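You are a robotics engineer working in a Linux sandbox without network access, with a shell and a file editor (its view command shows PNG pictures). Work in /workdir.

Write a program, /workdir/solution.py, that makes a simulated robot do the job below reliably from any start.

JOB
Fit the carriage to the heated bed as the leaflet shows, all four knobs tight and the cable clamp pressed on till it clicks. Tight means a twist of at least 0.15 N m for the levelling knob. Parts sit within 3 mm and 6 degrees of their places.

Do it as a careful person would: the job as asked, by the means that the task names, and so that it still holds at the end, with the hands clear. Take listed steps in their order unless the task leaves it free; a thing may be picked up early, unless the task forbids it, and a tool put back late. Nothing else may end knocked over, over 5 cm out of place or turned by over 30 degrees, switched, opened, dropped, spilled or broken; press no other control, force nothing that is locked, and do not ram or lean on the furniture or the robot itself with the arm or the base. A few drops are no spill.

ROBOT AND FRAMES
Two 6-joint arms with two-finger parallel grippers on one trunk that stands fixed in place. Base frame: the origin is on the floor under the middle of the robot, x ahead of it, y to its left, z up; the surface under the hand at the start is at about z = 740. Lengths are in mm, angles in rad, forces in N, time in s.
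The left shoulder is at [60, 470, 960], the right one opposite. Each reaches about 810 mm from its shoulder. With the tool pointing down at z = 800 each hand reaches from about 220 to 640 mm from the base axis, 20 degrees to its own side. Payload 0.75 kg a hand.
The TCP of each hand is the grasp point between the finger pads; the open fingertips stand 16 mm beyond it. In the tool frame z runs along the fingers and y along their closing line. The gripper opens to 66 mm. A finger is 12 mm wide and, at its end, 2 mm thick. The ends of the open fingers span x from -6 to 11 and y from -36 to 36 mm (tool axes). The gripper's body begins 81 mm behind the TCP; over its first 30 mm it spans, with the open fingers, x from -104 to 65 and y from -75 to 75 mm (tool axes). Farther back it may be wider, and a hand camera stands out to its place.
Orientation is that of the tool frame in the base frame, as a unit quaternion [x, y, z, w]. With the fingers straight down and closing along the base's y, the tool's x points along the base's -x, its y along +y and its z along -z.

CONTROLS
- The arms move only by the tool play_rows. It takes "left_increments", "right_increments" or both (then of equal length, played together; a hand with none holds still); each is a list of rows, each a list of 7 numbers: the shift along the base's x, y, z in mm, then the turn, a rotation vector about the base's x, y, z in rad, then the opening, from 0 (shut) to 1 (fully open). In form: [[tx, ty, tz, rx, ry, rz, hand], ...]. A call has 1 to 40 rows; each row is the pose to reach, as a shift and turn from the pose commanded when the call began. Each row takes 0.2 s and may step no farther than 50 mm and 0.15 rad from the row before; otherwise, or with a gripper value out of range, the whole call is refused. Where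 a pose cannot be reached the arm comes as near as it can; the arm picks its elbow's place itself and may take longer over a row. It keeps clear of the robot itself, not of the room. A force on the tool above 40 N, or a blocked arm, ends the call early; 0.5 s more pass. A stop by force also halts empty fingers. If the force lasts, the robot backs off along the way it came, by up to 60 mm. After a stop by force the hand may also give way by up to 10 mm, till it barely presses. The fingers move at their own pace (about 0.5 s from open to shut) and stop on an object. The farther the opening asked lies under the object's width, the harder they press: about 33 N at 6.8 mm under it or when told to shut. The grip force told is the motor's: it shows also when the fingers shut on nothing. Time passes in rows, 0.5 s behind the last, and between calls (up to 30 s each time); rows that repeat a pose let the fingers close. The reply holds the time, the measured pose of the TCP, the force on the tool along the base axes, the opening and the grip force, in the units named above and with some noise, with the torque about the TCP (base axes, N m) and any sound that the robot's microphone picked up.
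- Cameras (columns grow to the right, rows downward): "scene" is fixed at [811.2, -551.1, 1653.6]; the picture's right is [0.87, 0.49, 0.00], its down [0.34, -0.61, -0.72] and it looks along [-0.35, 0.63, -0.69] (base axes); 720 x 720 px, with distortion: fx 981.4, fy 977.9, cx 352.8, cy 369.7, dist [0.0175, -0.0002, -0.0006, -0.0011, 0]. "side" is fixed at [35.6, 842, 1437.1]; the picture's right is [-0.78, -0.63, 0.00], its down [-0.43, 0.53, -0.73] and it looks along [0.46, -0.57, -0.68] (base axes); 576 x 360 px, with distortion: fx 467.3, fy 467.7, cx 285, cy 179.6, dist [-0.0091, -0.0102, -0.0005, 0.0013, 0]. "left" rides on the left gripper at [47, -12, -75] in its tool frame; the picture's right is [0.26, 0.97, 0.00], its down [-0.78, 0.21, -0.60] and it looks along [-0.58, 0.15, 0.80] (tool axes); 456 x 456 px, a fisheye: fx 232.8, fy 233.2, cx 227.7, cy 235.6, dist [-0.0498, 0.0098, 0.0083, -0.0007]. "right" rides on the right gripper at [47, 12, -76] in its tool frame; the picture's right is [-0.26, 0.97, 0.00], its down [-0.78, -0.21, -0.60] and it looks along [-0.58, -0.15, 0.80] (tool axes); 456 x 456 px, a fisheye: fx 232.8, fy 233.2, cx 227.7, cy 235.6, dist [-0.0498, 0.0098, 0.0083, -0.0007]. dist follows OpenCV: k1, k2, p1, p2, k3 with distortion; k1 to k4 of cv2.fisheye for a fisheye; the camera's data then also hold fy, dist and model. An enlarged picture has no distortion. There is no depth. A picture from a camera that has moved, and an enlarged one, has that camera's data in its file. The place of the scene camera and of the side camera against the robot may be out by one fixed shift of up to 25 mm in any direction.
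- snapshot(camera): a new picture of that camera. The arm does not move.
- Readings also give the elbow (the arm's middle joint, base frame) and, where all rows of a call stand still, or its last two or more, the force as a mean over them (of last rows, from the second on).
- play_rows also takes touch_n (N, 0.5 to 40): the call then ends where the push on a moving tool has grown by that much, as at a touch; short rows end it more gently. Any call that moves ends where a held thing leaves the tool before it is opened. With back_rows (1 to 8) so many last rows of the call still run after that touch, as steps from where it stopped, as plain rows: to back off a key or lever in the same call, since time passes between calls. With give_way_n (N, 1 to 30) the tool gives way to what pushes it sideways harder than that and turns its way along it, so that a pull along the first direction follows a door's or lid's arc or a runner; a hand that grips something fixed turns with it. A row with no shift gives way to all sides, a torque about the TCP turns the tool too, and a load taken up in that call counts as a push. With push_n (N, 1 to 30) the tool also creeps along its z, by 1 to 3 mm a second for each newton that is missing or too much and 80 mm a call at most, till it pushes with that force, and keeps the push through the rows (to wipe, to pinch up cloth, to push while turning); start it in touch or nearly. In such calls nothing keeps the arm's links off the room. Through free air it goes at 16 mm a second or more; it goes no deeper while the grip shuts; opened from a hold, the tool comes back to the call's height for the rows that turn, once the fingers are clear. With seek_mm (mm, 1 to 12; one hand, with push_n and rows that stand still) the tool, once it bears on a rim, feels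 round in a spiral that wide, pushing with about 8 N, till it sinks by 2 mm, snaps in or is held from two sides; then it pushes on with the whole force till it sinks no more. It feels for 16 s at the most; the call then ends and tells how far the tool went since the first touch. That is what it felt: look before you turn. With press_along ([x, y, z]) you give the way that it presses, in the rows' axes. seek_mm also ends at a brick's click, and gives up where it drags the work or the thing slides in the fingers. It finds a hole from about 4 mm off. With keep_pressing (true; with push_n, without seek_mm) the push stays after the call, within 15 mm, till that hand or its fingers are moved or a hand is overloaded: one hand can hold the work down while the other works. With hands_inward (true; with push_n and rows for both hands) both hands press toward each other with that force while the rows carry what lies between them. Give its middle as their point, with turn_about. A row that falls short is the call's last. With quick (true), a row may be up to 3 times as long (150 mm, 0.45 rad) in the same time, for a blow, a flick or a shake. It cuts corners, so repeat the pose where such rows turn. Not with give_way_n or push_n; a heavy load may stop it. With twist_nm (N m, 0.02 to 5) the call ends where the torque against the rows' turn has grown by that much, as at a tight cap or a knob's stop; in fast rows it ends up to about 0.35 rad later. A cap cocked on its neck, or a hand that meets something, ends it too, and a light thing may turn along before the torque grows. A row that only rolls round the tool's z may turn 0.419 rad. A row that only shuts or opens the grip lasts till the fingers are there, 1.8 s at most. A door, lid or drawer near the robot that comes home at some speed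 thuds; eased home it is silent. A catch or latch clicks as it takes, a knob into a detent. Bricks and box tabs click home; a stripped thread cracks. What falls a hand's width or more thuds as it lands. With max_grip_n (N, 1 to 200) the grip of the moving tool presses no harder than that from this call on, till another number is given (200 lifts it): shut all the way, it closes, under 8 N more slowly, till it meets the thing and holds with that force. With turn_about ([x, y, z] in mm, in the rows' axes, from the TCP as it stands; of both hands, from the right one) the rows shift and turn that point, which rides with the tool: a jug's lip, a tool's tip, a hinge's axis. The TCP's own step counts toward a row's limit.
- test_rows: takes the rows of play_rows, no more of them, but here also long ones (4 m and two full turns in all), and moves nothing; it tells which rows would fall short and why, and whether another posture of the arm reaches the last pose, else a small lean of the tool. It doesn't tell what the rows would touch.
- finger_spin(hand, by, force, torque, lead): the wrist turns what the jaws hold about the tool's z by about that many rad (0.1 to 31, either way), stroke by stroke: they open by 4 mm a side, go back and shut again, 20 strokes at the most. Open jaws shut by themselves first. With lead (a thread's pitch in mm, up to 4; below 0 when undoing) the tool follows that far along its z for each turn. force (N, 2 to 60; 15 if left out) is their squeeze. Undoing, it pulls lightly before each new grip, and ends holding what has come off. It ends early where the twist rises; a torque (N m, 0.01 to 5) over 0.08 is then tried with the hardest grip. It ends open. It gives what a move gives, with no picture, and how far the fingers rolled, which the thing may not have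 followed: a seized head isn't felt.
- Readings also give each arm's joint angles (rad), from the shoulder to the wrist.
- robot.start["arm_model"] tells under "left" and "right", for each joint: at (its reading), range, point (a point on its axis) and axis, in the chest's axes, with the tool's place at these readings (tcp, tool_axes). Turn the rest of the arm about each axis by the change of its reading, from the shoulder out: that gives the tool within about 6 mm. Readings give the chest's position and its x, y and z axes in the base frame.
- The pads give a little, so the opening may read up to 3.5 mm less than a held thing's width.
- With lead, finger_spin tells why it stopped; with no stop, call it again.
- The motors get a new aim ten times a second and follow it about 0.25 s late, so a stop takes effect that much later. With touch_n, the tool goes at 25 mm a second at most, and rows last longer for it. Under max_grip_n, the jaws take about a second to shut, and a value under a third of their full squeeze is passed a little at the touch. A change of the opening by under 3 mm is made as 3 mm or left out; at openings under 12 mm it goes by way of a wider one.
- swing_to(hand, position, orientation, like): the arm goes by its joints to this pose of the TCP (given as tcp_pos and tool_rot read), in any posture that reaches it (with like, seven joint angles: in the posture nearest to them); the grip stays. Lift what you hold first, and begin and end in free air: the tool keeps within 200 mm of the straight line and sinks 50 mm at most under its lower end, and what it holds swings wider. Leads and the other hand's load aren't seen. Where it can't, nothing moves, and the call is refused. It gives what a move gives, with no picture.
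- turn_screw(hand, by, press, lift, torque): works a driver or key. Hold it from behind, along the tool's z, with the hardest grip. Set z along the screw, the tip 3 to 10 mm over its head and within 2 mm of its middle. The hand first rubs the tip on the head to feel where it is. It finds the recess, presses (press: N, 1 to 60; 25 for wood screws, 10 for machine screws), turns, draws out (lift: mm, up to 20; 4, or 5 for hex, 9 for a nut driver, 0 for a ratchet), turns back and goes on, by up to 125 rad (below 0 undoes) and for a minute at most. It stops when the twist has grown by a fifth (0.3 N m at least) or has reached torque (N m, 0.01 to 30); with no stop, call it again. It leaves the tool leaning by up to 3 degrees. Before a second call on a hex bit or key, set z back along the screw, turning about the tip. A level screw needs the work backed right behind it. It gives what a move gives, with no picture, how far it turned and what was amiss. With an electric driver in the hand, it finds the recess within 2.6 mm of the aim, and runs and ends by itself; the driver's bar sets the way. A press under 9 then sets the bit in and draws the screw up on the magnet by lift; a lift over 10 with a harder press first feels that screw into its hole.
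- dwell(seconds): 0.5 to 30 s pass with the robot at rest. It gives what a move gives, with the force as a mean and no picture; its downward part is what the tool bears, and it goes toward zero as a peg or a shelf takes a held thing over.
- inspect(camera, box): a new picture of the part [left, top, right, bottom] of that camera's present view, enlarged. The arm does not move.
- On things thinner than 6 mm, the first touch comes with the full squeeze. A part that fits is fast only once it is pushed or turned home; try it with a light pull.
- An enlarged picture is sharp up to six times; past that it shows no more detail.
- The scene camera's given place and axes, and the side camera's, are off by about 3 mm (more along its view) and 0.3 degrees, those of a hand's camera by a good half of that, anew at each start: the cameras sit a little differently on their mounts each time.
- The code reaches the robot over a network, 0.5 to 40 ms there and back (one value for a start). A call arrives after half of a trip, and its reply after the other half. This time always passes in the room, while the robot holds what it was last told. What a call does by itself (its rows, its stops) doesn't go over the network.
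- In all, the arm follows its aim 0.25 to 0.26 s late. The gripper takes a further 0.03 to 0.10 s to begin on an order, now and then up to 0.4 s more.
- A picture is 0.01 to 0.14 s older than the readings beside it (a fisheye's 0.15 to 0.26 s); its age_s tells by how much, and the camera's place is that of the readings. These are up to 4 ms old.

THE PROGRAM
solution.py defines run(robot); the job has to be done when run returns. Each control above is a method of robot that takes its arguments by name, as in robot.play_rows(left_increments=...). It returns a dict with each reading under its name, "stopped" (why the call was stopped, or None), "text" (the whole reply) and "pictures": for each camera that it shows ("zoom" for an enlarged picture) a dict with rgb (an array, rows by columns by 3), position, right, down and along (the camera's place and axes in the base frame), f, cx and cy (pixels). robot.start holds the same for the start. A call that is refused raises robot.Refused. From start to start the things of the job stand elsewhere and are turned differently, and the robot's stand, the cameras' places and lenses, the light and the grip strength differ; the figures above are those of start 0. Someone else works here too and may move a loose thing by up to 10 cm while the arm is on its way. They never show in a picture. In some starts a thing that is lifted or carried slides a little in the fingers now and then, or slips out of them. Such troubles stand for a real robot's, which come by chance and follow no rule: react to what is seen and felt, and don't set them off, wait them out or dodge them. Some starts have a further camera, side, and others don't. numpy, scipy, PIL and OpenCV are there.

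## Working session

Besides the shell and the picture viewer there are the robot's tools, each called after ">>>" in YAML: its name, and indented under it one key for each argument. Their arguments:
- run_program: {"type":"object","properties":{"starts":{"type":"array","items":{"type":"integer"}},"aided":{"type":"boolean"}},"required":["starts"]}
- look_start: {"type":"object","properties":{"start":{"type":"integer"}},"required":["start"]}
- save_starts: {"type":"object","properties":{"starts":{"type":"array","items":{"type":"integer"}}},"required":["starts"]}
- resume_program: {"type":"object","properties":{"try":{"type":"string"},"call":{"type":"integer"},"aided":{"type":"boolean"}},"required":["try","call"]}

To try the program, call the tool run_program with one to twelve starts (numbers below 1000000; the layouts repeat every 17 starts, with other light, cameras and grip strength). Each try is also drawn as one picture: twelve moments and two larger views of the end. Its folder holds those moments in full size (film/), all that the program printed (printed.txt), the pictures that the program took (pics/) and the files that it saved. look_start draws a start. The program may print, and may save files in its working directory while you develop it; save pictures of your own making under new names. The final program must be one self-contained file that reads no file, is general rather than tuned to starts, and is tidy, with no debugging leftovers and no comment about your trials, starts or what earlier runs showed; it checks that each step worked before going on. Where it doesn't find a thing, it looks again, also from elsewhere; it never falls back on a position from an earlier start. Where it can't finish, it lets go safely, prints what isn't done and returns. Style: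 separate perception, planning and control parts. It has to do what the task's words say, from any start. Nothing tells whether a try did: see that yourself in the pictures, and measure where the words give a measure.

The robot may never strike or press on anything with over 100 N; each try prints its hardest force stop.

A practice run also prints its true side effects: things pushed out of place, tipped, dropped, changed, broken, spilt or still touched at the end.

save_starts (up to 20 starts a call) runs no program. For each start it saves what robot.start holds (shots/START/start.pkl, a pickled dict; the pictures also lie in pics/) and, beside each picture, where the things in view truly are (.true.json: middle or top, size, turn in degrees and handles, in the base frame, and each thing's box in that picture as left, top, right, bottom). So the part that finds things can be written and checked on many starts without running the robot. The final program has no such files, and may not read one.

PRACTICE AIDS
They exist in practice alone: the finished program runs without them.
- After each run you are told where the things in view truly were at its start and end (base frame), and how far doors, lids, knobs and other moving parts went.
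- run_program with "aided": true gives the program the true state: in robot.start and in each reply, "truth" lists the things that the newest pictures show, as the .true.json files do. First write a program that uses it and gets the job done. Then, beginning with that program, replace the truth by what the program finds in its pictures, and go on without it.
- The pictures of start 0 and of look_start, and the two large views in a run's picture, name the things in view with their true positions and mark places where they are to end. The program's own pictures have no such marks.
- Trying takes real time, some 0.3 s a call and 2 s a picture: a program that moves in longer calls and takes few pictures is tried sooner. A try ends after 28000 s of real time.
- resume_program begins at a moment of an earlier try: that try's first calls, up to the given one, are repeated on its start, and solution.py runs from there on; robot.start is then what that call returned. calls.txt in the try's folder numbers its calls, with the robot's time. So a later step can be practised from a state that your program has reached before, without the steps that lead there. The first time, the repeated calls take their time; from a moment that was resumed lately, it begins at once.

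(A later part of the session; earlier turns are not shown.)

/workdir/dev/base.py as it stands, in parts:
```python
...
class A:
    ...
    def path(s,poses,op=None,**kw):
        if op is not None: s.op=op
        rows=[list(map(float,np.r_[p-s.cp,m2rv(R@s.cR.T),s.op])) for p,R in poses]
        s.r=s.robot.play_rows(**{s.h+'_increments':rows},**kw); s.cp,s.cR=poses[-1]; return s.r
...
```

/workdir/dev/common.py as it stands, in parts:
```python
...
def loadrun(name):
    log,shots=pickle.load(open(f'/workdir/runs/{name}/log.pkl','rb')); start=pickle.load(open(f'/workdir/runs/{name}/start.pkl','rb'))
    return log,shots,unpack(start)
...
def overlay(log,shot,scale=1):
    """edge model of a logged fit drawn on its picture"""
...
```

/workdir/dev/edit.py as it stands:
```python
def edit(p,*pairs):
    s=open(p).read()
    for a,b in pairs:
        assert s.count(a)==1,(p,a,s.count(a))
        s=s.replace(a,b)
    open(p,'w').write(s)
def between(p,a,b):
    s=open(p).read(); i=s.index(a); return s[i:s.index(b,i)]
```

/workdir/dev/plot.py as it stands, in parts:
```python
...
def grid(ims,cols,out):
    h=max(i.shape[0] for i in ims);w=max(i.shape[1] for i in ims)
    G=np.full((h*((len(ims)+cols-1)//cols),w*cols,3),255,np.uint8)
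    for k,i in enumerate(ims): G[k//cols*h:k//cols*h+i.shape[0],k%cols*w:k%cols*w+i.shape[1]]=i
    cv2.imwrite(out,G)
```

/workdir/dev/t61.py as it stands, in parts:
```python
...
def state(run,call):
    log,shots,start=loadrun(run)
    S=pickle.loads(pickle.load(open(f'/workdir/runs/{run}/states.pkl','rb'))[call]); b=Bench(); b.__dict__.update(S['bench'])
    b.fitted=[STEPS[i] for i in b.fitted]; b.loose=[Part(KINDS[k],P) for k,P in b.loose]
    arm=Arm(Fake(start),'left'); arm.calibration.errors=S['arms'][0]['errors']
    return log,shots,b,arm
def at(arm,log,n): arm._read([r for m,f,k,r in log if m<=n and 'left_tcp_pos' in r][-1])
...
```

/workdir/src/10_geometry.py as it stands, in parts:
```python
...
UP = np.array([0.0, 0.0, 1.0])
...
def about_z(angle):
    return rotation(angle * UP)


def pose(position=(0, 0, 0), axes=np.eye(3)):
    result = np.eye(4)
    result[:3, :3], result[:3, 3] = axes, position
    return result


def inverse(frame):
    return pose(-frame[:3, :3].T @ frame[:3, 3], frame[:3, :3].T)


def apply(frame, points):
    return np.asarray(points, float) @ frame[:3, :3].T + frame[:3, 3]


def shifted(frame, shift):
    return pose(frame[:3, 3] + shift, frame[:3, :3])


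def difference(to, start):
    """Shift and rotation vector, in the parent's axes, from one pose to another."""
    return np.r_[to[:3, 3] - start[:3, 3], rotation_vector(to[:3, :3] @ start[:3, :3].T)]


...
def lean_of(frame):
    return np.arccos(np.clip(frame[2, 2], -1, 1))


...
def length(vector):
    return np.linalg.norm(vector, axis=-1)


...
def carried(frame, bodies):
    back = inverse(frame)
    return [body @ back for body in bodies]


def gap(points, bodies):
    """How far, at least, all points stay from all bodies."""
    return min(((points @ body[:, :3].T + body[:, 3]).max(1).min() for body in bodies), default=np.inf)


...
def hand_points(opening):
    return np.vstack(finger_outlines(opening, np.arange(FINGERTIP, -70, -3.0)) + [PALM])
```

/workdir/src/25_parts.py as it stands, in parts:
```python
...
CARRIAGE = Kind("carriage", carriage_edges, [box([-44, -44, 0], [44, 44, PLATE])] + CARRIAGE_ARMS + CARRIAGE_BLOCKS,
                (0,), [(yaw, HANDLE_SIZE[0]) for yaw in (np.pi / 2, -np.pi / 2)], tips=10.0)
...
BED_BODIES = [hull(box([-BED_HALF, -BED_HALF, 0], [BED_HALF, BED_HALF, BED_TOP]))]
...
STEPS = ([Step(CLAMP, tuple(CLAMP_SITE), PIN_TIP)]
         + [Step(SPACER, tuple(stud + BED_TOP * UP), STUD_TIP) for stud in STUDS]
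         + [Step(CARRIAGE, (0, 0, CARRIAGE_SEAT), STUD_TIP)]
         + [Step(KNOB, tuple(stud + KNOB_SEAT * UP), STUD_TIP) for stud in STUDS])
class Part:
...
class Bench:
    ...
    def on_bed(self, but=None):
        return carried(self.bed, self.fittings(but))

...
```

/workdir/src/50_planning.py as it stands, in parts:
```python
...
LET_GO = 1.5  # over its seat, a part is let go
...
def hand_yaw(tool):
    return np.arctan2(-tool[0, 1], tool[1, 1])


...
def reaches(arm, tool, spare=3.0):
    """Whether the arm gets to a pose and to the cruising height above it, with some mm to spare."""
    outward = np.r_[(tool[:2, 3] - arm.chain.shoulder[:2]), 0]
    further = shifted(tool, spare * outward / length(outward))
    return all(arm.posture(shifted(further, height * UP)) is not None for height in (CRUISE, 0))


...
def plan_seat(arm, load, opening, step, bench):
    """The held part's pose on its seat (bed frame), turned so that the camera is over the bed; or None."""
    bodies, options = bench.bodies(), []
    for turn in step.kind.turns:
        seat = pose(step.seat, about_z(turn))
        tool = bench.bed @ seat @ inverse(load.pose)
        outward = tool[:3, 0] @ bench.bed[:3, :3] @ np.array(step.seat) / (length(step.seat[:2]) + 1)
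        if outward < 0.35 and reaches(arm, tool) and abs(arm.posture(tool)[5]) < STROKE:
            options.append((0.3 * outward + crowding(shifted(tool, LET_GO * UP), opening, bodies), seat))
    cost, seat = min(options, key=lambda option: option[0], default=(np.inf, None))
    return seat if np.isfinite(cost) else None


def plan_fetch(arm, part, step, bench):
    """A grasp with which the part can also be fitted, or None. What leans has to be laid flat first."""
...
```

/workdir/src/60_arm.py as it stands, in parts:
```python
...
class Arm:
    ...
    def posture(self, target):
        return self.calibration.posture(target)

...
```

>>> run_program:
  starts: [56,57,58,59,60,61,62,63,64,65,66,84]
  aided: true

```text
start 56: the program ran to its end; ended at 1451 s after 1134 calls; force stops 0; side effects: none; picture: runs/040_start56/film.png
truly, at the start (base frame, mm): heated bed middle [443.0, 281.0, 758.0], turned -92.0 degrees; bed carriage middle [427.0, 555.0, 752.0], turned -91.0 degrees; silicone spacer middle [334.0, 125.0, 749.0], turned -115.0 degrees; silicone spacer middle [336.0, 70.0, 749.0], turned -125.0 degrees; silicone spacer middle [402.0, -9.0, 749.0], turned -102.0 degrees; silicone spacer middle [303.0, 6.0, 749.0], turned -80.0 degrees; cable clamp middle [444.0, -44.0, 747.0], turned -107.0 degrees; levelling knob middle [423.0, 143.0, 747.0], turned -82.0 degrees; levelling knob middle [426.0, 55.0, 747.0], turned -57.0 degrees; levelling knob middle [595.0, 231.0, 747.0], turned -110.0 degrees; levelling knob middle [511.0, 135.0, 747.0], turned -85.0 degrees; terminal block middle [370.0, -280.0, 750.0], turned -90.0 degrees; leaflet middle [752.0, 155.0, 873.0], turned -93.0 degrees; plug-in relay middle [370.0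, -335.0, 751.0], turned -90.0 degrees
truly, at the end (base frame, mm): heated bed middle [438.0, 280.0, 758.0], turned -94.0 degrees; bed carriage middle [425.0, 280.0, 773.0], turned -94.0 degrees; silicone spacer middle [492.0, 205.0, 752.0], turned -160.0 degrees; silicone spacer middle [357.0, 357.0, 752.0], turned 49.0 degrees; silicone spacer middle [501.0, 348.0, 752.0], turned 40.0 degrees; silicone spacer middle [348.0, 214.0, 752.0], turned 111.0 degrees; cable clamp middle [502.0, 276.0, 750.0], turned -93.0 degrees; levelling knob middle [357.0, 357.0, 772.0], turned 63.0 degrees; levelling knob middle [348.0, 214.0, 772.0], turned 97.0 degrees; levelling knob middle [501.0, 349.0, 772.0], turned 68.0 degrees; levelling knob middle [492.0, 205.0, 772.0], turned 4.0 degrees; plug-in relay middle [370.0, -390.0, 751.0], turned -90.0 degrees; plug-in relay middle [370.0, -335.0, 751.0], turned -90.0 degrees; terminal block middle [370.0, -280.0, 750.0], turned -90.0 degrees; main board middle [490.0, -370.0, 752.0], turned -90.0 degrees; controller casing middle [490.0, -530.0, 769.0], turned -90.0 degrees
The carriage is fitted.
calls 1134 real 1649 s

start 57: the program ran to its end; ended at 1524 s after 1183 calls; force stops 0; side effects: none; picture: runs/040_start57/film.png
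truly, at the start (base frame, mm): heated bed middle [474.0, 298.0, 758.0], turned -82.0 degrees; bed carriage middle [491.0, 553.0, 752.0], turned -81.0 degrees; silicone spacer middle [396.0, 85.0, 749.0], turned -70.0 degrees; silicone spacer middle [291.0, 104.0, 749.0], turned -95.0 degrees; silicone spacer middle [446.0, 34.0, 749.0], turned -82.0 degrees; silicone spacer middle [329.0, -11.0, 749.0], turned -71.0 degrees; cable clamp middle [475.0, -76.0, 747.0], turned -78.0 degrees; levelling knob middle [357.0, 157.0, 747.0], turned -78.0 degrees; levelling knob middle [432.0, 139.0, 747.0], turned -121.0 degrees; levelling knob middle [584.0, 101.0, 747.0], turned -85.0 degrees; levelling knob middle [512.0, 26.0, 747.0], turned -88.0 degrees; leaflet middle [741.0, 235.0, 873.0], turned -96.0 degrees; terminal block middle [370.0, -280.0, 750.0], turned -90.0 degrees; plug-in relay middle [370.0, -335.0, 751.0], turned -90.0 degrees; plug-in relay middle [370.0, -390.0, 751.0], turned -90.0 degrees
truly, at the end (base frame, mm): heated bed middle [464.0, 303.0, 758.0], turned -86.0 degrees; bed carriage middle [452.0, 302.0, 773.0], turned -86.0 degrees; silicone spacer middle [529.0, 236.0, 752.0], turned -99.0 degrees; silicone spacer middle [374.0, 368.0, 752.0], turned 63.0 degrees; silicone spacer middle [518.0, 379.0, 752.0], turned -153.0 degrees; silicone spacer middle [385.0, 224.0, 752.0], turned 120.0 degrees; cable clamp middle [529.0, 308.0, 750.0], turned -86.0 degrees; levelling knob middle [374.0, 368.0, 772.0], turned 63.0 degrees; levelling knob middle [517.0, 379.0, 772.0], turned 49.0 degrees; levelling knob middle [528.0, 235.0, 772.0], turned -129.0 degrees; levelling knob middle [385.0, 224.0, 772.0], turned 157.0 degrees; plug-in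 relay middle [370.0, -390.0, 751.0], turned -90.0 degrees; plug-in relay middle [370.0, -335.0, 751.0], turned -90.0 degrees; terminal block middle [370.0, -280.0, 750.0], turned -90.0 degrees; main board middle [490.0, -370.0, 752.0], turned -90.0 degrees; controller casing middle [490.0, -530.0, 769.0], turned -90.0 degrees
carriage: it cannot be fitted as it is held
The carriage is fitted.
calls 1183 real 1692 s

start 58: the program ran to its end; ended at 1432 s after 1074 calls; force stops 0; side effects: none; picture: runs/040_start58/film.png
truly, at the start (base frame, mm): heated bed middle [422.0, 272.0, 758.0], turned -86.0 degrees; bed carriage middle [390.0, 538.0, 752.0], turned -114.0 degrees; silicone spacer middle [386.0, 110.0, 749.0], turned -86.0 degrees; silicone spacer middle [340.0, 91.0, 749.0], turned -78.0 degrees; silicone spacer middle [445.0, -37.0, 749.0], turned -69.0 degrees; silicone spacer middle [307.0, -59.0, 749.0], turned -102.0 degrees; cable clamp middle [542.0, -39.0, 747.0], turned -60.0 degrees; levelling knob middle [434.0, 122.0, 747.0], turned -78.0 degrees; levelling knob middle [434.0, 44.0, 747.0], turned -78.0 degrees; levelling knob middle [551.0, 103.0, 747.0], turned -79.0 degrees; levelling knob middle [494.0, 28.0, 747.0], turned -87.0 degrees; terminal block middle [370.0, -280.0, 750.0], turned -90.0 degrees; plug-in relay middle [370.0, -335.0, 751.0], turned -90.0 degrees; leaflet middle [732.0, 183.0, 873.0], turned -80.0 degrees; plug-in relay middle [370.0, -390.0, 751.0], turned -90.0 degrees
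truly, at the end (base frame, mm): heated bed middle [417.0, 276.0, 758.0], turned -90.0 degrees; bed carriage middle [404.0, 276.0, 773.0], turned -90.0 degrees; silicone spacer middle [476.0, 204.0, 752.0], turned -133.0 degrees; silicone spacer middle [332.0, 348.0, 752.0], turned 96.0 degrees; silicone spacer middle [476.0, 348.0, 752.0], turned 48.0 degrees; silicone spacer middle [333.0, 204.0, 752.0], turned 114.0 degrees; cable clamp middle [482.0, 276.0, 750.0], turned -90.0 degrees; levelling knob middle [476.0, 204.0, 772.0], turned 35.0 degrees; levelling knob middle [332.0, 348.0, 772.0], turned 44.0 degrees; levelling knob middle [476.0, 348.0, 772.0], turned -23.0 degrees; levelling knob middle [332.0, 204.0, 772.0], turned 139.0 degrees; plug-in relay middle [370.0, -390.0, 751.0], turned -90.0 degrees; plug-in relay middle [370.0, -335.0, 751.0], turned -90.0 degrees; terminal block middle [370.0, -280.0, 750.0], turned -90.0 degrees; main board middle [490.0, -370.0, 752.0], turned -90.0 degrees; controller casing middle [490.0, -530.0, 769.0], turned -90.0 degrees
The carriage is fitted.
calls 1074 real 1668 s

start 59: the program ran to its end; ended at 1413 s after 1100 calls; force stops 0; side effects: none; picture: runs/040_start59/film.png
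truly, at the start (base frame, mm): heated bed middle [480.0, 286.0, 758.0], turned -109.0 degrees; bed carriage middle [480.0, 548.0, 752.0], turned -125.0 degrees; silicone spacer middle [310.0, 183.0, 749.0], turned -118.0 degrees; silicone spacer middle [492.0, 103.0, 749.0], turned -87.0 degrees; silicone spacer middle [308.0, 38.0, 749.0], turned -109.0 degrees; silicone spacer middle [345.0, 37.0, 749.0], turned -99.0 degrees; cable clamp middle [523.0, -73.0, 747.0], turned -63.0 degrees; levelling knob middle [424.0, 106.0, 747.0], turned -84.0 degrees; levelling knob middle [450.0, 43.0, 747.0], turned -99.0 degrees; levelling knob middle [585.0, 121.0, 747.0], turned -66.0 degrees; levelling knob middle [525.0, 24.0, 747.0], turned -92.0 degrees; terminal block middle [370.0, -280.0, 750.0], turned -90.0 degrees; leaflet middle [777.0, 333.0, 873.0], turned -106.0 degrees; plug-in relay middle [370.0, -335.0, 751.0], turned -90.0 degrees; plug-in relay middle [370.0, -390.0, 751.0], turned -90.0 degrees; main board middle [490.0, -370.0, 752.0], turned -90.0 degrees
truly, at the end (base frame, mm): heated bed middle [473.0, 290.0, 758.0], turned -110.0 degrees; bed carriage middle [461.0, 294.0, 773.0], turned -109.0 degrees; silicone spacer middle [417.0, 386.0, 752.0], turned 31.0 degrees; silicone spacer middle [504.0, 203.0, 752.0], turned -130.0 degrees; silicone spacer middle [368.0, 251.0, 752.0], turned 79.0 degrees; silicone spacer middle [553.0, 338.0, 752.0], turned 120.0 degrees; cable clamp middle [534.0, 268.0, 750.0], turned -110.0 degrees; levelling knob middle [417.0, 386.0, 772.0], turned 55.0 degrees; levelling knob middle [553.0, 338.0, 772.0], turned 63.0 degrees; levelling knob middle [504.0, 202.0, 772.0], turned -129.0 degrees; levelling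 knob middle [369.0, 250.0, 772.0], turned 129.0 degrees; plug-in relay middle [370.0, -390.0, 751.0], turned -90.0 degrees; plug-in relay middle [370.0, -335.0, 751.0], turned -90.0 degrees; terminal block middle [370.0, -280.0, 750.0], turned -90.0 degrees; main board middle [490.0, -370.0, 752.0], turned -90.0 degrees; controller casing middle [490.0, -530.0, 769.0], turned -90.0 degrees
The carriage is fitted.
calls 1100 real 1637 s

start 60: the program ran to its end; ended at 968 s after 796 calls; force stops 0; side effects: none; picture: runs/040_start60/film.png
truly, at the start (base frame, mm): heated bed middle [421.0, 270.0, 758.0], turned -96.0 degrees; bed carriage middle [425.0, 541.0, 752.0], turned -73.0 degrees; silicone spacer middle [314.0, 137.0, 749.0], turned -69.0 degrees; silicone spacer middle [314.0, 91.0, 749.0], turned -64.0 degrees; silicone spacer middle [421.0, -15.0, 749.0], turned -75.0 degrees; silicone spacer middle [383.0, 67.0, 749.0], turned -61.0 degrees; cable clamp middle [514.0, 29.0, 747.0], turned -110.0 degrees; levelling knob middle [424.0, 116.0, 747.0], turned -76.0 degrees; levelling knob middle [437.0, 59.0, 747.0], turned -89.0 degrees; levelling knob middle [500.0, 119.0, 747.0], turned -94.0 degrees; levelling knob middle [562.0, 115.0, 747.0], turned -110.0 degrees; leaflet middle [759.0, 292.0, 873.0], turned -77.0 degrees; terminal block middle [370.0, -280.0, 750.0], turned -90.0 degrees; plug-in relay middle [370.0, -335.0, 751.0], turned -90.0 degrees
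truly, at the end (base frame, mm): heated bed middle [421.0, 270.0, 758.0], turned -96.0 degrees; bed carriage middle [430.0, 536.0, 752.0], turned -73.0 degrees; silicone spacer middle [345.0, 351.0, 752.0], turned 104.0 degrees; silicone spacer middle [487.0, 335.0, 752.0], turned -164.0 degrees; silicone spacer middle [329.0, 209.0, 752.0], turned 177.0 degrees; silicone spacer middle [471.0, 192.0, 752.0], turned -121.0 degrees; cable clamp middle [485.0, 263.0, 750.0], turned -97.0 degrees; levelling knob middle [424.0, 116.0, 747.0], turned -76.0 degrees; levelling knob middle [437.0, 59.0, 747.0], turned -89.0 degrees; levelling knob middle [500.0, 119.0, 747.0], turned -94.0 degrees; levelling knob middle [562.0, 115.0, 747.0], turned -110.0 degrees; plug-in relay middle [370.0, -390.0, 751.0], turned -90.0 degrees; plug-in relay middle [370.0, -335.0, 751.0], turned -90.0 degrees; terminal block middle [370.0, -280.0, 750.0], turned -90.0 degrees; main board middle [490.0, -370.0, 752.0], turned -90.0 degrees; controller casing middle [490.0, -530.0, 769.0], turned -90.0 degrees
carriage: it cannot be fitted as it is held
carriage: it cannot be fitted as it is held
carriage: it cannot be fitted as it is held
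carriage: it cannot be fitted as it is held
carriage: it cannot be fitted as it is held
carriage: it cannot be fitted as it is held
Stopped: the carriage could not be fitted
Not done: carriage not fitted, knob not fitted, knob not fitted, knob not fitted, knob not fitted
calls 796 real 790 s

start 61: the program ran to its end; ended at 1368 s after 1079 calls; force stops 0; side effects: none; picture: runs/040_start61/film.png
truly, at the start (base frame, mm): heated bed middle [413.0, 277.0, 758.0], turned -88.0 degrees; bed carriage middle [376.0, 536.0, 752.0], turned -95.0 degrees; silicone spacer middle [339.0, 129.0, 749.0], turned -60.0 degrees; silicone spacer middle [309.0, 39.0, 749.0], turned -115.0 degrees; silicone spacer middle [395.0, 2.0, 749.0], turned -74.0 degrees; silicone spacer middle [369.0, 91.0, 749.0], turned -108.0 degrees; cable clamp middle [515.0, -19.0, 747.0], turned -106.0 degrees; levelling knob middle [432.0, 105.0, 747.0], turned -93.0 degrees; levelling knob middle [452.0, 36.0, 747.0], turned -81.0 degrees; levelling knob middle [590.0, 237.0, 747.0], turned -71.0 degrees; levelling knob middle [604.0, 72.0, 747.0], turned -54.0 degrees; terminal block middle [370.0, -280.0, 750.0], turned -90.0 degrees; plug-in relay middle [370.0, -335.0, 751.0], turned -90.0 degrees; leaflet middle [803.0, 137.0, 873.0], turned -75.0 degrees; plug-in relay middle [370.0, -390.0, 751.0], turned -90.0 degrees; main board middle [490.0, -370.0, 752.0], turned -90.0 degrees
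truly, at the end (base frame, mm): heated bed middle [403.0, 284.0, 758.0], turned -91.0 degrees; bed carriage middle [390.0, 284.0, 773.0], turned -91.0 degrees; silicone spacer middle [460.0, 211.0, 752.0], turned -110.0 degrees; silicone spacer middle [464.0, 354.0, 752.0], turned 155.0 degrees; silicone spacer middle [317.0, 214.0, 752.0], turned 110.0 degrees; silicone spacer middle [320.0, 358.0, 752.0], turned 54.0 degrees; cable clamp middle [468.0, 283.0, 750.0], turned -91.0 degrees; levelling knob middle [460.0, 211.0, 772.0], turned 23.0 degrees; levelling knob middle [464.0, 355.0, 772.0], turned 107.0 degrees; levelling knob middle [320.0, 358.0, 772.0], turned 51.0 degrees; levelling knob middle [317.0, 214.0, 772.0], turned 157.0 degrees; plug-in relay middle [370.0, -390.0, 751.0], turned -90.0 degrees; plug-in relay middle [370.0, -335.0, 751.0], turned -90.0 degrees; terminal block middle [370.0, -280.0, 750.0], turned -90.0 degrees; main board middle [490.0, -370.0, 752.0], turned -90.0 degrees; controller casing middle [490.0, -530.0, 769.0], turned -90.0 degrees
The carriage is fitted.
calls 1079 real 1549 s

start 62: the program ran to its end; ended at 1528 s after 1146 calls; force stops 0; side effects: none; picture: runs/040_start62/film.png
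truly, at the start (base frame, mm): heated bed middle [416.0, 296.0, 758.0], turned -101.0 degrees; bed carriage middle [398.0, 541.0, 752.0], turned -102.0 degrees; silicone spacer middle [497.0, 68.0, 749.0], turned -92.0 degrees; silicone spacer middle [352.0, 57.0, 749.0], turned -83.0 degrees; silicone spacer middle [418.0, 7.0, 749.0], turned -113.0 degrees; silicone spacer middle [291.0, -67.0, 749.0], turned -77.0 degrees; cable clamp middle [593.0, -49.0, 747.0], turned -125.0 degrees; levelling knob middle [433.0, 110.0, 747.0], turned -76.0 degrees; levelling knob middle [421.0, 53.0, 747.0], turned -88.0 degrees; levelling knob middle [628.0, 143.0, 747.0], turned -74.0 degrees; levelling knob middle [552.0, 118.0, 747.0], turned -86.0 degrees; terminal block middle [370.0, -280.0, 750.0], turned -90.0 degrees; plug-in relay middle [370.0, -335.0, 751.0], turned -90.0 degrees; leaflet middle [813.0, 335.0, 873.0], turned -84.0 degrees
truly, at the end (base frame, mm): heated bed middle [409.0, 299.0, 758.0], turned -103.0 degrees; bed carriage middle [396.0, 301.0, 773.0], turned -103.0 degrees; silicone spacer middle [450.0, 215.0, 752.0], turned -134.0 degrees; silicone spacer middle [342.0, 388.0, 752.0], turned 100.0 degrees; silicone spacer middle [483.0, 355.0, 752.0], turned 27.0 degrees; silicone spacer middle [310.0, 248.0, 752.0], turned 144.0 degrees; cable clamp middle [472.0, 284.0, 750.0], turned -103.0 degrees; levelling knob middle [450.0, 215.0, 772.0], turned -108.0 degrees; levelling knob middle [310.0, 248.0, 772.0], turned 53.0 degrees; levelling knob middle [483.0, 355.0, 772.0], turned -51.0 degrees; levelling knob middle [342.0, 388.0, 772.0], turned -171.0 degrees; plug-in relay middle [370.0, -390.0, 751.0], turned -90.0 degrees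; plug-in relay middle [370.0, -335.0, 751.0], turned -90.0 degrees; terminal block middle [370.0, -280.0, 750.0], turned -90.0 degrees; main board middle [490.0, -370.0, 752.0], turned -90.0 degrees; controller casing middle [490.0, -530.0, 769.0], turned -90.0 degrees
knob: the bed is not where it was seen
The carriage is fitted.
calls 1146 real 1733 s

start 63: the program ran to its end; ended at 1310 s after 982 calls; force stops 0; side effects: none; picture: runs/040_start63/film.png
truly, at the start (base frame, mm): heated bed middle [426.0, 304.0, 758.0], turned -87.0 degrees; bed carriage middle [436.0, 539.0, 752.0], turned -99.0 degrees; silicone spacer middle [369.0, 101.0, 749.0], turned -67.0 degrees; silicone spacer middle [364.0, 40.0, 749.0], turned -88.0 degrees; silicone spacer middle [301.0, -17.0, 749.0], turned -66.0 degrees; silicone spacer middle [374.0, -74.0, 749.0], turned -73.0 degrees; cable clamp middle [409.0, -21.0, 747.0], turned -83.0 degrees; levelling knob middle [415.0, 105.0, 747.0], turned -91.0 degrees; levelling knob middle [314.0, 156.0, 747.0], turned -103.0 degrees; levelling knob middle [525.0, 139.0, 747.0], turned -60.0 degrees; levelling knob middle [477.0, 67.0, 747.0], turned -84.0 degrees; terminal block middle [370.0, -280.0, 750.0], turned -90.0 degrees; plug-in relay middle [370.0, -335.0, 751.0], turned -90.0 degrees; leaflet middle [714.0, 203.0, 873.0], turned -81.0 degrees
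truly, at the end (base frame, mm): heated bed middle [419.0, 311.0, 758.0], turned -89.0 degrees; bed carriage middle [405.0, 310.0, 773.0], turned -89.0 degrees; silicone spacer middle [479.0, 240.0, 752.0], turned -113.0 degrees; silicone spacer middle [333.0, 381.0, 752.0], turned 75.0 degrees; silicone spacer middle [477.0, 384.0, 752.0], turned -155.0 degrees; silicone spacer middle [335.0, 238.0, 752.0], turned -153.0 degrees; cable clamp middle [484.0, 312.0, 750.0], turned -89.0 degrees; levelling knob middle [477.0, 384.0, 772.0], turned 170.0 degrees; levelling knob middle [333.0, 382.0, 772.0], turned 13.0 degrees; levelling knob middle [479.0, 240.0, 772.0], turned 43.0 degrees; levelling knob middle [335.0, 238.0, 772.0], turned 50.0 degrees; plug-in relay middle [370.0, -390.0, 751.0], turned -90.0 degrees; plug-in relay middle [370.0, -335.0, 751.0], turned -90.0 degrees; terminal block middle [370.0, -280.0, 750.0], turned -90.0 degrees; main board middle [490.0, -370.0, 752.0], turned -90.0 degrees; controller casing middle [490.0, -530.0, 769.0], turned -90.0 degrees
The carriage is fitted.
calls 982 real 1580 s

start 64: the program ran to its end; ended at 1290 s after 982 calls; force stops 0; side effects: none; picture: runs/040_start64/film.png
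truly, at the start (base frame, mm): heated bed middle [492.0, 277.0, 758.0], turned -87.0 degrees; bed carriage middle [481.0, 513.0, 752.0], turned -109.0 degrees; silicone spacer middle [388.0, 155.0, 749.0], turned -122.0 degrees; silicone spacer middle [319.0, 51.0, 749.0], turned -96.0 degrees; silicone spacer middle [303.0, 128.0, 749.0], turned -55.0 degrees; silicone spacer middle [424.0, -56.0, 749.0], turned -112.0 degrees; cable clamp middle [501.0, 51.0, 747.0], turned -60.0 degrees; levelling knob middle [339.0, 174.0, 747.0], turned -89.0 degrees; levelling knob middle [426.0, 79.0, 747.0], turned -119.0 degrees; levelling knob middle [523.0, 119.0, 747.0], turned -84.0 degrees; levelling knob middle [586.0, 89.0, 747.0], turned -63.0 degrees; terminal block middle [370.0, -280.0, 750.0], turned -90.0 degrees; plug-in relay middle [370.0, -335.0, 751.0], turned -90.0 degrees
truly, at the end (base frame, mm): heated bed middle [487.0, 279.0, 758.0], turned -88.0 degrees; bed carriage middle [474.0, 278.0, 773.0], turned -88.0 degrees; silicone spacer middle [549.0, 209.0, 752.0], turned -159.0 degrees; silicone spacer middle [544.0, 352.0, 752.0], turned 172.0 degrees; silicone spacer middle [401.0, 349.0, 752.0], turned 101.0 degrees; silicone spacer middle [405.0, 205.0, 752.0], turned 160.0 degrees; cable clamp middle [552.0, 281.0, 750.0], turned 92.0 degrees; levelling knob middle [400.0, 349.0, 772.0], turned 29.0 degrees; levelling knob middle [404.0, 205.0, 772.0], turned 16.0 degrees; levelling knob middle [548.0, 209.0, 772.0], turned 25.0 degrees; levelling knob middle [544.0, 353.0, 772.0], turned -16.0 degrees; plug-in relay middle [370.0, -390.0, 751.0], turned -90.0 degrees; plug-in relay middle [370.0, -335.0, 751.0], turned -90.0 degrees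; terminal block middle [370.0, -280.0, 750.0], turned -90.0 degrees; main board middle [490.0, -370.0, 752.0], turned -90.0 degrees; controller casing middle [490.0, -530.0, 769.0], turned -90.0 degrees
The carriage is fitted.
calls 982 real 1478 s

start 65: the program ran to its end; ended at 1591 s after 1202 calls; force stops 0; side effects: none; picture: runs/040_start65/film.png
truly, at the start (base frame, mm): heated bed middle [488.0, 266.0, 758.0], turned -91.0 degrees; bed carriage middle [434.0, 550.0, 752.0], turned -108.0 degrees; silicone spacer middle [287.0, 135.0, 749.0], turned -95.0 degrees; silicone spacer middle [393.0, 145.0, 749.0], turned -102.0 degrees; silicone spacer middle [366.0, 1.0, 749.0], turned -59.0 degrees; silicone spacer middle [307.0, 86.0, 749.0], turned -109.0 degrees; cable clamp middle [530.0, -53.0, 747.0], turned -113.0 degrees; levelling knob middle [345.0, 156.0, 747.0], turned -77.0 degrees; levelling knob middle [419.0, 15.0, 747.0], turned -90.0 degrees; levelling knob middle [426.0, 94.0, 747.0], turned -105.0 degrees; levelling knob middle [533.0, 9.0, 747.0], turned -102.0 degrees; terminal block middle [370.0, -280.0, 750.0], turned -90.0 degrees; plug-in relay middle [370.0, -335.0, 751.0], turned -90.0 degrees; plug-in relay middle [370.0, -390.0, 751.0], turned -90.0 degrees; main board middle [490.0, -370.0, 752.0], turned -90.0 degrees; leaflet middle [749.0, 371.0, 873.0], turned -77.0 degrees
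truly, at the end (base frame, mm): heated bed middle [482.0, 270.0, 758.0], turned -93.0 degrees; bed carriage middle [469.0, 270.0, 773.0], turned -92.0 degrees; silicone spacer middle [401.0, 345.0, 752.0], turned 88.0 degrees; silicone spacer middle [539.0, 195.0, 752.0], turned -162.0 degrees; silicone spacer middle [394.0, 201.0, 752.0], turned 111.0 degrees; silicone spacer middle [545.0, 339.0, 752.0], turned 155.0 degrees; cable clamp middle [547.0, 267.0, 750.0], turned -93.0 degrees; levelling knob middle [401.0, 345.0, 772.0], turned 56.0 degrees; levelling knob middle [394.0, 202.0, 772.0], turned 66.0 degrees; levelling knob middle [538.0, 195.0, 772.0], turned 7.0 degrees; levelling knob middle [545.0, 339.0, 772.0], turned -43.0 degrees; plug-in relay middle [370.0, -390.0, 751.0], turned -90.0 degrees; plug-in relay middle [370.0, -335.0, 751.0], turned -90.0 degrees; terminal block middle [370.0, -280.0, 750.0], turned -90.0 degrees; main board middle [490.0, -370.0, 752.0], turned -90.0 degrees; controller casing middle [490.0, -530.0, 769.0], turned -90.0 degrees
spacer: it cannot be fitted as it is held
The carriage is fitted.
calls 1202 real 1757 s

start 66: the program ran to its end; ended at 1435 s after 1137 calls; force stops 0; side effects: none; picture: runs/040_start66/film.png
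truly, at the start (base frame, mm): heated bed middle [413.0, 300.0, 758.0], turned -79.0 degrees; bed carriage middle [461.0, 560.0, 752.0], turned -108.0 degrees; silicone spacer middle [306.0, 114.0, 749.0], turned -102.0 degrees; silicone spacer middle [372.0, 70.0, 749.0], turned -86.0 degrees; silicone spacer middle [300.0, 33.0, 749.0], turned -85.0 degrees; silicone spacer middle [434.0, -12.0, 749.0], turned -97.0 degrees; cable clamp middle [534.0, -30.0, 747.0], turned -112.0 degrees; levelling knob middle [434.0, 120.0, 747.0], turned -78.0 degrees; levelling knob middle [428.0, 46.0, 747.0], turned -98.0 degrees; levelling knob middle [573.0, 188.0, 747.0], turned -89.0 degrees; levelling knob middle [507.0, 53.0, 747.0], turned -117.0 degrees; terminal block middle [370.0, -280.0, 750.0], turned -90.0 degrees; plug-in relay middle [370.0, -335.0, 751.0], turned -90.0 degrees; plug-in relay middle [370.0, -390.0, 751.0], turned -90.0 degrees; main board middle [490.0, -370.0, 752.0], turned -90.0 degrees; leaflet middle [785.0, 226.0, 873.0], turned -79.0 degrees
truly, at the end (base frame, mm): heated bed middle [400.0, 305.0, 758.0], turned -83.0 degrees; bed carriage middle [388.0, 304.0, 773.0], turned -83.0 degrees; silicone spacer middle [307.0, 367.0, 752.0], turned 59.0 degrees; silicone spacer middle [468.0, 241.0, 752.0], turned -151.0 degrees; silicone spacer middle [449.0, 384.0, 752.0], turned -152.0 degrees; silicone spacer middle [325.0, 223.0, 752.0], turned 177.0 degrees; cable clamp middle [464.0, 313.0, 750.0], turned -83.0 degrees; levelling knob middle [307.0, 366.0, 772.0], turned 42.0 degrees; levelling knob middle [325.0, 223.0, 772.0], turned 44.0 degrees; levelling knob middle [468.0, 241.0, 772.0], turned -74.0 degrees; levelling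 knob middle [450.0, 384.0, 772.0], turned -26.0 degrees; plug-in relay middle [370.0, -390.0, 751.0], turned -90.0 degrees; plug-in relay middle [370.0, -335.0, 751.0], turned -90.0 degrees; terminal block middle [370.0, -280.0, 750.0], turned -90.0 degrees; main board middle [490.0, -370.0, 752.0], turned -90.0 degrees; controller casing middle [490.0, -530.0, 769.0], turned -90.0 degrees
The carriage is fitted.
calls 1137 real 1653 s

start 84: the program ran to its end; ended at 1311 s after 1067 calls; force stops 0; side effects: none; picture: runs/040_start84/film.png
truly, at the start (base frame, mm): heated bed middle [472.0, 296.0, 758.0], turned -98.0 degrees; bed carriage middle [481.0, 538.0, 752.0], turned -83.0 degrees; silicone spacer middle [314.0, 170.0, 749.0], turned -112.0 degrees; silicone spacer middle [354.0, 66.0, 749.0], turned -120.0 degrees; silicone spacer middle [440.0, -43.0, 749.0], turned -109.0 degrees; silicone spacer middle [300.0, -11.0, 749.0], turned -120.0 degrees; cable clamp middle [478.0, 55.0, 747.0], turned -87.0 degrees; levelling knob middle [421.0, 110.0, 747.0], turned -86.0 degrees; levelling knob middle [410.0, 23.0, 747.0], turned -109.0 degrees; levelling knob middle [541.0, 113.0, 747.0], turned -98.0 degrees; levelling knob middle [604.0, 112.0, 747.0], turned -102.0 degrees; terminal block middle [370.0, -280.0, 750.0], turned -90.0 degrees; plug-in relay middle [370.0, -335.0, 751.0], turned -90.0 degrees; plug-in relay middle [370.0, -390.0, 751.0], turned -90.0 degrees; main board middle [490.0, -370.0, 752.0], turned -90.0 degrees
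truly, at the end (base frame, mm): heated bed middle [465.0, 300.0, 758.0], turned -99.0 degrees; bed carriage middle [453.0, 302.0, 773.0], turned -99.0 degrees; silicone spacer middle [512.0, 219.0, 752.0], turned -165.0 degrees; silicone spacer middle [394.0, 385.0, 752.0], turned 56.0 degrees; silicone spacer middle [535.0, 362.0, 752.0], turned -31.0 degrees; silicone spacer middle [370.0, 243.0, 752.0], turned 56.0 degrees; cable clamp middle [530.0, 290.0, 750.0], turned -99.0 degrees; levelling knob middle [393.0, 385.0, 772.0], turned 42.0 degrees; levelling knob middle [370.0, 243.0, 772.0], turned 21.0 degrees; levelling knob middle [512.0, 220.0, 772.0], turned -163.0 degrees; levelling knob middle [535.0, 362.0, 772.0], turned -64.0 degrees; plug-in relay middle [370.0, -390.0, 751.0], turned -90.0 degrees; plug-in relay middle [370.0, -335.0, 751.0], turned -90.0 degrees; terminal block middle [370.0, -280.0, 750.0], turned -90.0 degrees; main board middle [490.0, -370.0, 752.0], turned -90.0 degrees; controller casing middle [490.0, -530.0, 769.0], turned -90.0 degrees
The carriage is fitted.
calls 1067 real 1584 s
```

```bash
cd /workdir; for r in runs/040_*; do echo $r $(grep -c TROUBLE $r/trace.txt) $(grep -E "TROUBLE|REFUSED|  ! " $r/trace.txt | grep -v -E "snap|twist" | cut -c1-130 | head -8); done; sed -n '/===== 5 /,$p' runs/040_start60/trace.txt | cut -c1-190 | head -60
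```

```text
runs/040_start56 0
runs/040_start57 1 [575 672] TROUBLE in land it cannot be fitted as it is held
runs/040_start58 0
runs/040_start59 0
runs/040_start60 6 [471 546] TROUBLE in land it cannot be fitted as it is held [537 630] TROUBLE in land it cannot be fitted as it is held [599 711] TROUBLE in land it cannot be fitted as it is held [659 790] TROUBLE in land it cannot be fitted as it is held [720 870] TROUBLE in land it cannot be fitted as it is held [782 951] TROUBLE in land it cannot be fitted as it is held
runs/040_start61 0
runs/040_start62 1 [748 921] TROUBLE in land the bed is not where it was seen
runs/040_start63 0
runs/040_start64 0
runs/040_start65 1 [283 384] TROUBLE in land it cannot be fitted as it is held
runs/040_start66 0
runs/040_start84 0
[456 523]===== 5 carriage T(421,270,758 y-96 t0)
[456 523] fetch
[456 523]  pick left [434. 541.75 742.06]
[460 533]   standing carriage 1.00/189 [434.15 540.85 743.02] [ 0.15 -0.91 0.96] T(425,541,752 y-73 t0)
[467 542]    settle 5 [-0.3 -0.54 0.81]
[468 543]   gripped left 11.7 tilt 0.00 open 20 yaw 0.30
[471 546]   held 1.00/141 [-0.13 -0.34 0.09 -0.04 -0.66 -0.04] T(426,541,809 y-73 t1)
[471 546] land
[471 546]  TROUBLE in land it cannot be fitted as it is held
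[471 546]withdraw
[471 546] put_down left
[482 557]  lower 9 end [ 0.29 -0.3 -3.15 -0.12 -0.26 -0.01 6.02]
[482 557]  release left
[488 566]bed True 0.95/328 [ 0.32 -0.18 -2.85 -0.61 -0.17 0.01]
[488 566]survey
[497 584]known knob(433,116) knob(446,57) knob(508,118) knob(570,115) riage(439,535) leaflet 703
[497 584]===== again 5 carriage T(421,270,758 y-96 t0)
[497 584] see_seated
[500 590]  bed True 0.91/381 [-0.49 -0.29 2.31 0.25 0.32 0.06]
[501 590]  standing carriage 0.15/39 [418.71 280.1 769.22] [1.56 8.39 5.93] T(431,536,752 y-73 t0)
[502 590]  standing carriage 0.18/46 [418.67 279.22 769.15] [ 1.53 7.5 -2.15] T(431,536,752 y-73 t0)
[505 593]  bed True 0.91/367 [-0.03 -0.19 0.3 0.13 -0.07 -0.09]
[506 593]  standing carriage 0.18/46 [417.87 269.28 766.38] [ 0.79 -2.2 2.78] T(431,536,752 y-73 t0)
[507 593]  standing carriage 0.19/52 [423.29 273.78 761.53] [ 6.21 2.31 -10.06] T(431,536,752 y-73 t0)
[510 598]  bed True 0.92/392 [ 0.19 -0.25 -0.19 0.03 0.3 0.02]
[511 598]  standing carriage 0.15/42 [418.67 270.85 759.63] [ 1.28 -0.36 -3.78] T(431,536,752 y-73 t0)
[512 598]  standing carriage 0.11/28 [421.04 270.19 767.21] [ 3.65 -1.02 -4.2 ] T(431,536,752 y-73 t0)
[515 606]  bed True 0.82/398 [ 0.1 0.07 -0.12 -0.33 -0.39 -0.01]
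[516 606]  standing carriage 0.11/32 [424.3 264.24 759.17] [ 6.95 -7.17 -4.13] T(431,536,752 y-73 t0)
[517 606]  standing carriage 0.10/24 [419.2 275.7 770.24] [ 1.85 4.29 -1.06] T(431,536,752 y-73 t0)
[517 606] fetch
[517 606]  pick left [439.71 535.3 740. ]
[521 613]   standing carriage 0.98/185 [440.06 535.36 743.09] [0.35 0.06 3.09] T(431,536,752 y-73 t0)
[533 626]    settle 10 [-0.51 0.07 -1.84]
[534 628]   gripped left 11.7 tilt 0.00 open 20 yaw 0.30
[537 630]   held 1.00/139 [ 0.08 -0.33 0.16 -0.15 -0.41 0.17] T(433,536,808 y-73 t0)
[537 630] land
[537 630]  TROUBLE in land it cannot be fitted as it is held
[537 630]withdraw
[537 630] put_down left
[548 641]  lower 10 end [-0.57 0.36 -3.64 0.01 0.09 -0.01 7.34]
[548 641]  release left
[554 651]bed True 0.96/325 [ 0.53 0.51 -2.19 0.11 0.18 -0.02]
[554 651]survey
[563 668]known knob(433,116) knob(446,57) knob(508,118) knob(570,115) riage(440,534) leaflet 703
[563 668]===== again 5 carriage T(421,270,758 y-96 t0)
[563 668] see_seated
[566 674]  bed True 0.90/385 [-0.61 -0.23 2.19 0.03 -0.05 0.09]
[567 674]  standing carriage 0.15/39 [417.28 265.32 768.16] [-0.04 -6.31 4.86] T(431,535,752 y-73 t0)
[568 674]  standing carriage 0.13/33 [419.09 279.35 767.68] [ 1.77 7.71 -3.62] T(431,535,752 y-73 t0)
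[571 677]  bed True 0.92/368 [-0.24 -0.04 0.26 0.09 -0.02 -0.01]
[572 677]  standing carriage 0.19/52 [423.3 273.7 760.92] [ 6.23 2.14 -2.63] T(431,535,752 y-73 t0)
[573 677]  standing carriage 0.17/44 [417.99 269.15 766.08] [ 0.91 -2.41 -5.48] T(431,535,752 y-73 t0)
[576 683]  bed True 0.92/385 [ 0.12 -0.15 -0.3 0.02 0.27 0.01]
[577 683]  standing carriage 0.11/30 [418.8 269.76 760.94] [ 1.5 -1.64 -2.31] T(431,535,752 y-73 t0)
[578 683]  standing carriage 0.09/25 [415.85 273.12 766.39] [-1.45 1.72 -4.86] T(431,535,752 y-73 t0)
[581 691]  bed True 0.82/399 [-0.03 0.13 -0.03 -0.27 -0.31 -0.03]
[582 691]  standing carriage 0.10/26 [419.82 273.61 759.99] [ 2.68 1.98 -3.24] T(431,535,752 y-73 t0)
[583 691]  standing carriage 0.09/24 [424.35 269.2 770.3 ] [ 7.2 -2.43 -0.92] T(431,535,752 y-73 t0)
[583 691] fetch
```

```bash
cd /workdir && for r in 57 62 65; do echo; echo == $r; grep -B14 "TROUBLE" runs/040_start$r/trace.txt | cut -c1-170; done
```

```text
== 57
[526 626]   standing carriage 1.00/190 [490.72 559.99 741.24] [-1.47 -1.32 0.68] T(491,553,752 y-81 t0)
[535 637]    settle 8 [-0.25 0.07 0.2 ]
[536 638]   gripped left 11.5 tilt 0.00 open 20 yaw 0.17
[539 641]   held 1.00/150 [ 0.2 0.28 0.09 0. -0.47 0.04] T(489,552,808 y-80 t0)
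[539 641] land
[543 647]  held 0.97/143 [-0.12 -0.03 0.24 -0.26 -0.06 -0.06] T(471,292,827 y-82 t4)
[544 647]  bed True 0.97/323 [-0.49 0.08 -1.28 -0.61 1.03 0.09]
[552 656]  settle 8 [ 1.1 -0.33 1.9 ]
[554 658]  held 0.95/140 [-0.03 0.01 0.09 -0.09 -0.03 0.03] T(467,296,799 y-82 t1)
[555 658]  bed True 0.92/299 [-0.15 -0.07 0.34 0.51 -0.4 -0.07]
[569 668]  thread 14 end [ 0.25 0.13 -0.34 0.9 -0.09 -0.14 4.21]
[571 669]  held 0.95/142 [ 0.21 0.1 -0.1 0.27 -0.58 0.12] T(462,297,788 y-82 t0)
[572 669]  bed True 0.92/278 [ 0.07 0.21 -0.17 0.04 -0.03 0.02]
[575 672]  held 0.96/144 [ 0.11 0.02 0.12 -0.09 -0.4 -0.05] T(459,299,810 y-82 t0)
[575 672]  TROUBLE in land it cannot be fitted as it is held

== 62
[720 883]  standing knob 0.84/184 [459.85 210.88 767.5 ] [-0.37 0.27 -0.44] T(457,213,772 y-106 t0)
[721 885]===== 7 knob T(413,295,758 y-101 t0)
[721 885] fetch
[721 885]  pick left [555.91 115.11 743.75]
[725 889]   standing knob 0.93/206 [555.64 114.67 743.29] [-0.27 -0.44 -0.46] T(552,118,747 y-86 t0)
[732 898]    settle 6 [-0.32 -0.4 -1.41]
[733 899]   gripped left 35.3 tilt 0.15 open 52 yaw -0.72
[736 902]   held 0.81/180 [ 0.23 0.16 0.22 -0.1 0.1 0.03]
[736 902] land
[740 915]  held 0.70/154 [ 0.01 0.08 -0.16 -0.01 -0.07 -0.04]
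[741 915]  bed True 0.63/245 [-1.11 -1.21 -0.01 -0.17 0.26 -0.3 ]
[745 920]  settle 4 [-1.01 0.25 1.34]
[747 921]  held 0.70/154 [-0. -0.04 0.07 0.04 0.03 -0.02]
[748 921]  bed False 0.60/221 [-0.23 -0.19 0.36 0.07 -0.06 -0.13]
[748 921]  TROUBLE in land the bed is not where it was seen

== 65
[238 343]    settle 7 [-0.32 -0.3 -1.59]
[239 345]   gripped left 14.4 tilt 0.00 open 31 yaw -0.24
[242 347]   held 0.59/65 [ 0.15 0.26 -0.86 0.27 0.11 0. ]
[242 347] land
[245 354]  held 0.76/84 [-0.08 0.03 0.23 -0.09 -0.04 -0. ]
[246 354]  bed True 0.88/506 [ 0.25 -0.5 -0.01 0.02 0.2 -0.03]
[251 360]  settle 5 [1.52 0.2 1.68]
[253 361]  held 0.76/84 [ 0.01 -0.05 -0.12 -0.06 0.01 -0. ]
[254 361]  bed True 0.89/443 [-0.23 0.05 0.16 -0.06 0.05 0.03]
[268 372]  thread 14 end [-0.08 -0.56 4.33 0.25 0.16 0.03 -0.21] at entry [ 0.04 -0.27 0.15 -0.44]
[277 380]  lower 9 end [ -1.5 0.81 -15.1 0.67 0.69 -0.05 6.05]
[279 381]  held 0.64/70 [-1.63 1.32 3.76 0.04 -0.31 0. ]
[280 381]  bed True 0.95/357 [ 0.4 0.14 0.4 -0.06 0. 0.01]
[283 384]  held 0.74/81 [-0.17 0.14 0.43 -0.08 -0.11 -0. ]
[283 384]  TROUBLE in land it cannot be fitted as it is held
```

```bash
cd /workdir && cat > dev/t63.py <<'EOF'
__name__='x'
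exec(open('/workdir/dev/t61.py').read())
def case(run,call,stepn,n_stand,n_held,kind):
    log,shots,b,arm=state(run,call); step=STEPS[stepn]
    at(arm,log,n_stand); s=[s for s in shots if s['tag']=='standing' and s['n']==n_stand][0]; part=Part(kind,s['fit'][0])
    b.loose=[p for p in b.loose if length(p.place-part.place)>15]
    beds=[s for s in shots if s['tag']=='bed' and s['n']<=n_held]
    g=plan_fetch(arm,part,step,b); plan=Part(kind,inverse(g.tool)@part.pose)
    if beds[-1]['n']>n_stand: b.bed=beds[-1]['fit'][0]
    at(arm,log,n_held); s=[s for s in shots if s['tag']=='held' and s['n']==n_held][0]; real=Part(kind,inverse(arm.tool)@s['fit'][0])
    print(run,plan.place,real.place,g.tilt,'lean bed',np.degrees(lean_of(b.bed)),difference(real.pose,plan.pose)*[1,1,1,57,57,57])
    for name,load in (('plan',plan),('real',real)):
        for turn in kind.turns[:6]:
            tool=b.bed@pose(step.seat,about_z(turn))@inverse(load.pose)
            pts=apply(shifted(tool,LET_GO*UP),hand_points(g.opening))
            print(name,'  yaw %.2f'%hand_yaw(tool),reaches(arm,tool),'j',arm.posture(tool),arm.posture(shifted(tool,60*UP)),'bed %.1f fit %.1f leaf %.1f'%(gap(pts,carried(b.bed,BED_BODIES)),gap(pts,b.on_bed()),gap(pts,b.leaflet)),'outward',tool[:3, 0] @ b.bed[:3, :3] @ np.array(step.seat) / (length(step.seat[:2]) + 1))
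case('040_start60',456,5,460,471,CARRIAGE)
import re
t=open('/workdir/runs/040_start57/trace.txt').read(); c=int(re.search(r'\[(\d+) \d+\]===== 5',t)[1])
case('040_start57',c,5,526,575,CARRIAGE)
EOF
python3 dev/t63.py
```

```text
040_start60 [-0.21  0.08 26.  ] [-0.36 -0.28 26.49] 0.0 lean bed 0.5484580770136874 [-0.15 -0.37  0.49  0.26 -0.55  0.  ]
plan   yaw -0.11 True j [ 0.51  0.5   1.84 -0.    0.87  0.41] [ 0.51  0.38  1.8  -0.    1.03  0.41] bed 29.3 fit 44.3 leaf 180.2 outward 0.27212075536058594
real   yaw -0.11 True j [ 0.51  0.51  1.83 -0.    0.88  0.41] [ 0.51  0.38  1.79 -0.    1.04  0.41] bed 29.8 fit 44.2 leaf 179.5 outward 0.47460684358975763
040_start57 [-0.07  0.05 26.  ] [-0.71  0.31 25.75] 0.0 lean bed 0.5021229624065265 [-0.64  0.26 -0.25  0.35 -1.7   0.15]
plan   yaw 0.15 True j [0.38 0.56 1.72 0.05 0.87 0.47] [0.38 0.45 1.68 0.05 1.03 0.47] bed 29.4 fit 44.4 leaf 127.2 outward 0.09168935113961892
real   yaw 0.16 True j [0.38 0.58 1.69 0.06 0.92 0.46] [0.38 0.47 1.65 0.06 1.07 0.47] bed 29.0 fit 44.0 leaf 123.0 outward 0.7161467297025693
```

```bash
cd /workdir && python3 - <<'EOF'
import sys; sys.path.insert(0,'/workdir/dev')
from edit import edit
edit('/workdir/src/50_planning.py',
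 ("""        outward = tool[:3, 0] @ bench.bed[:3, :3] @ np.array(step.seat) / (length(step.seat[:2]) + 1)
""","""        outward = tool[:3, 0] @ bench.bed[:3, :2] @ seat[:2, 3] / (length(seat[:2, 3]) + 1)
"""))
EOF
cat > dev/t64.py <<'EOF'
exec(open('/workdir/dev/common.py').read())
import os
rows=[]
for d in sorted(glob.glob('/workdir/runs/040_*')+glob.glob('/workdir/runs/035_*')+glob.glob('/workdir/runs/033_*')):
    run=os.path.basename(d); log,shots,_=loadrun(run)
    rows+=[(s['fit'][1],s['fit'][2],run,s['views'][0][0]) for s in shots if s['tag']=='bed']
rows.sort(); print(len(rows),np.percentile([r[0] for r in rows],[1,5,25,50])); print([('%.2f'%r[0],int(r[1]),r[2][4:],r[3]) for r in rows[:24]])
ims=[]
for r in rows[:9]:
    log,shots,_=loadrun(r[2]); s=[s for s in shots if s['tag']=='bed' and s['views'][0][0]==r[3]][-1]; ims.append(overlay(log,s))
grid(ims,3,'/workdir/v/a.png')
EOF
python3 dev/t64.py
cat > solution.py <<'EOF'
def run(robot):
    def show(r): print([(t['centre'],t['tilt']) for t in r['truth'] if 'spacer' in t['name']])
    show(robot.snapshot(camera='left'))
    robot.play_rows(left_increments=[[0,0,0,0,0,0,0.47]]*3)
    show(robot.snapshot(camera='left'))
    robot.dwell(seconds=1)
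    show(robot.snapshot(camera='left'))
EOF
```

```text
1019 [0.65 0.7  0.84 0.91]
[('0.00', 0, 'start41', 1037), ('0.03', 7, 'start41', 1056), ('0.60', 221, 'start62', 748), ('0.62', 628, 'start43', 285), ('0.62', 99, 'start56', 582), ('0.63', 114, 'start66', 585), ('0.63', 245, 'start62', 741), ('0.63', 120, 'start58', 523), ('0.64', 114, 'start58', 515), ('0.64', 260, 'start45', 819), ('0.65', 528, 'start45', 362), ('0.65', 246, 'start62', 832), ('0.65', 268, 'start45', 790), ('0.65', 243, 'start59', 780), ('0.66', 330, 'start44', 308), ('0.66', 242, 'start59', 782), ('0.66', 322, 'start47', 303), ('0.66', 343, 'start49', 408), ('0.66', 119, 'start49', 645), ('0.66', 252, 'start62', 830), ('0.66', 264, 'start45', 821), ('0.66', 340, 'start63', 279), ('0.67', 690, 'start45', 322), ('0.67', 329, 'start43', 320)]
```

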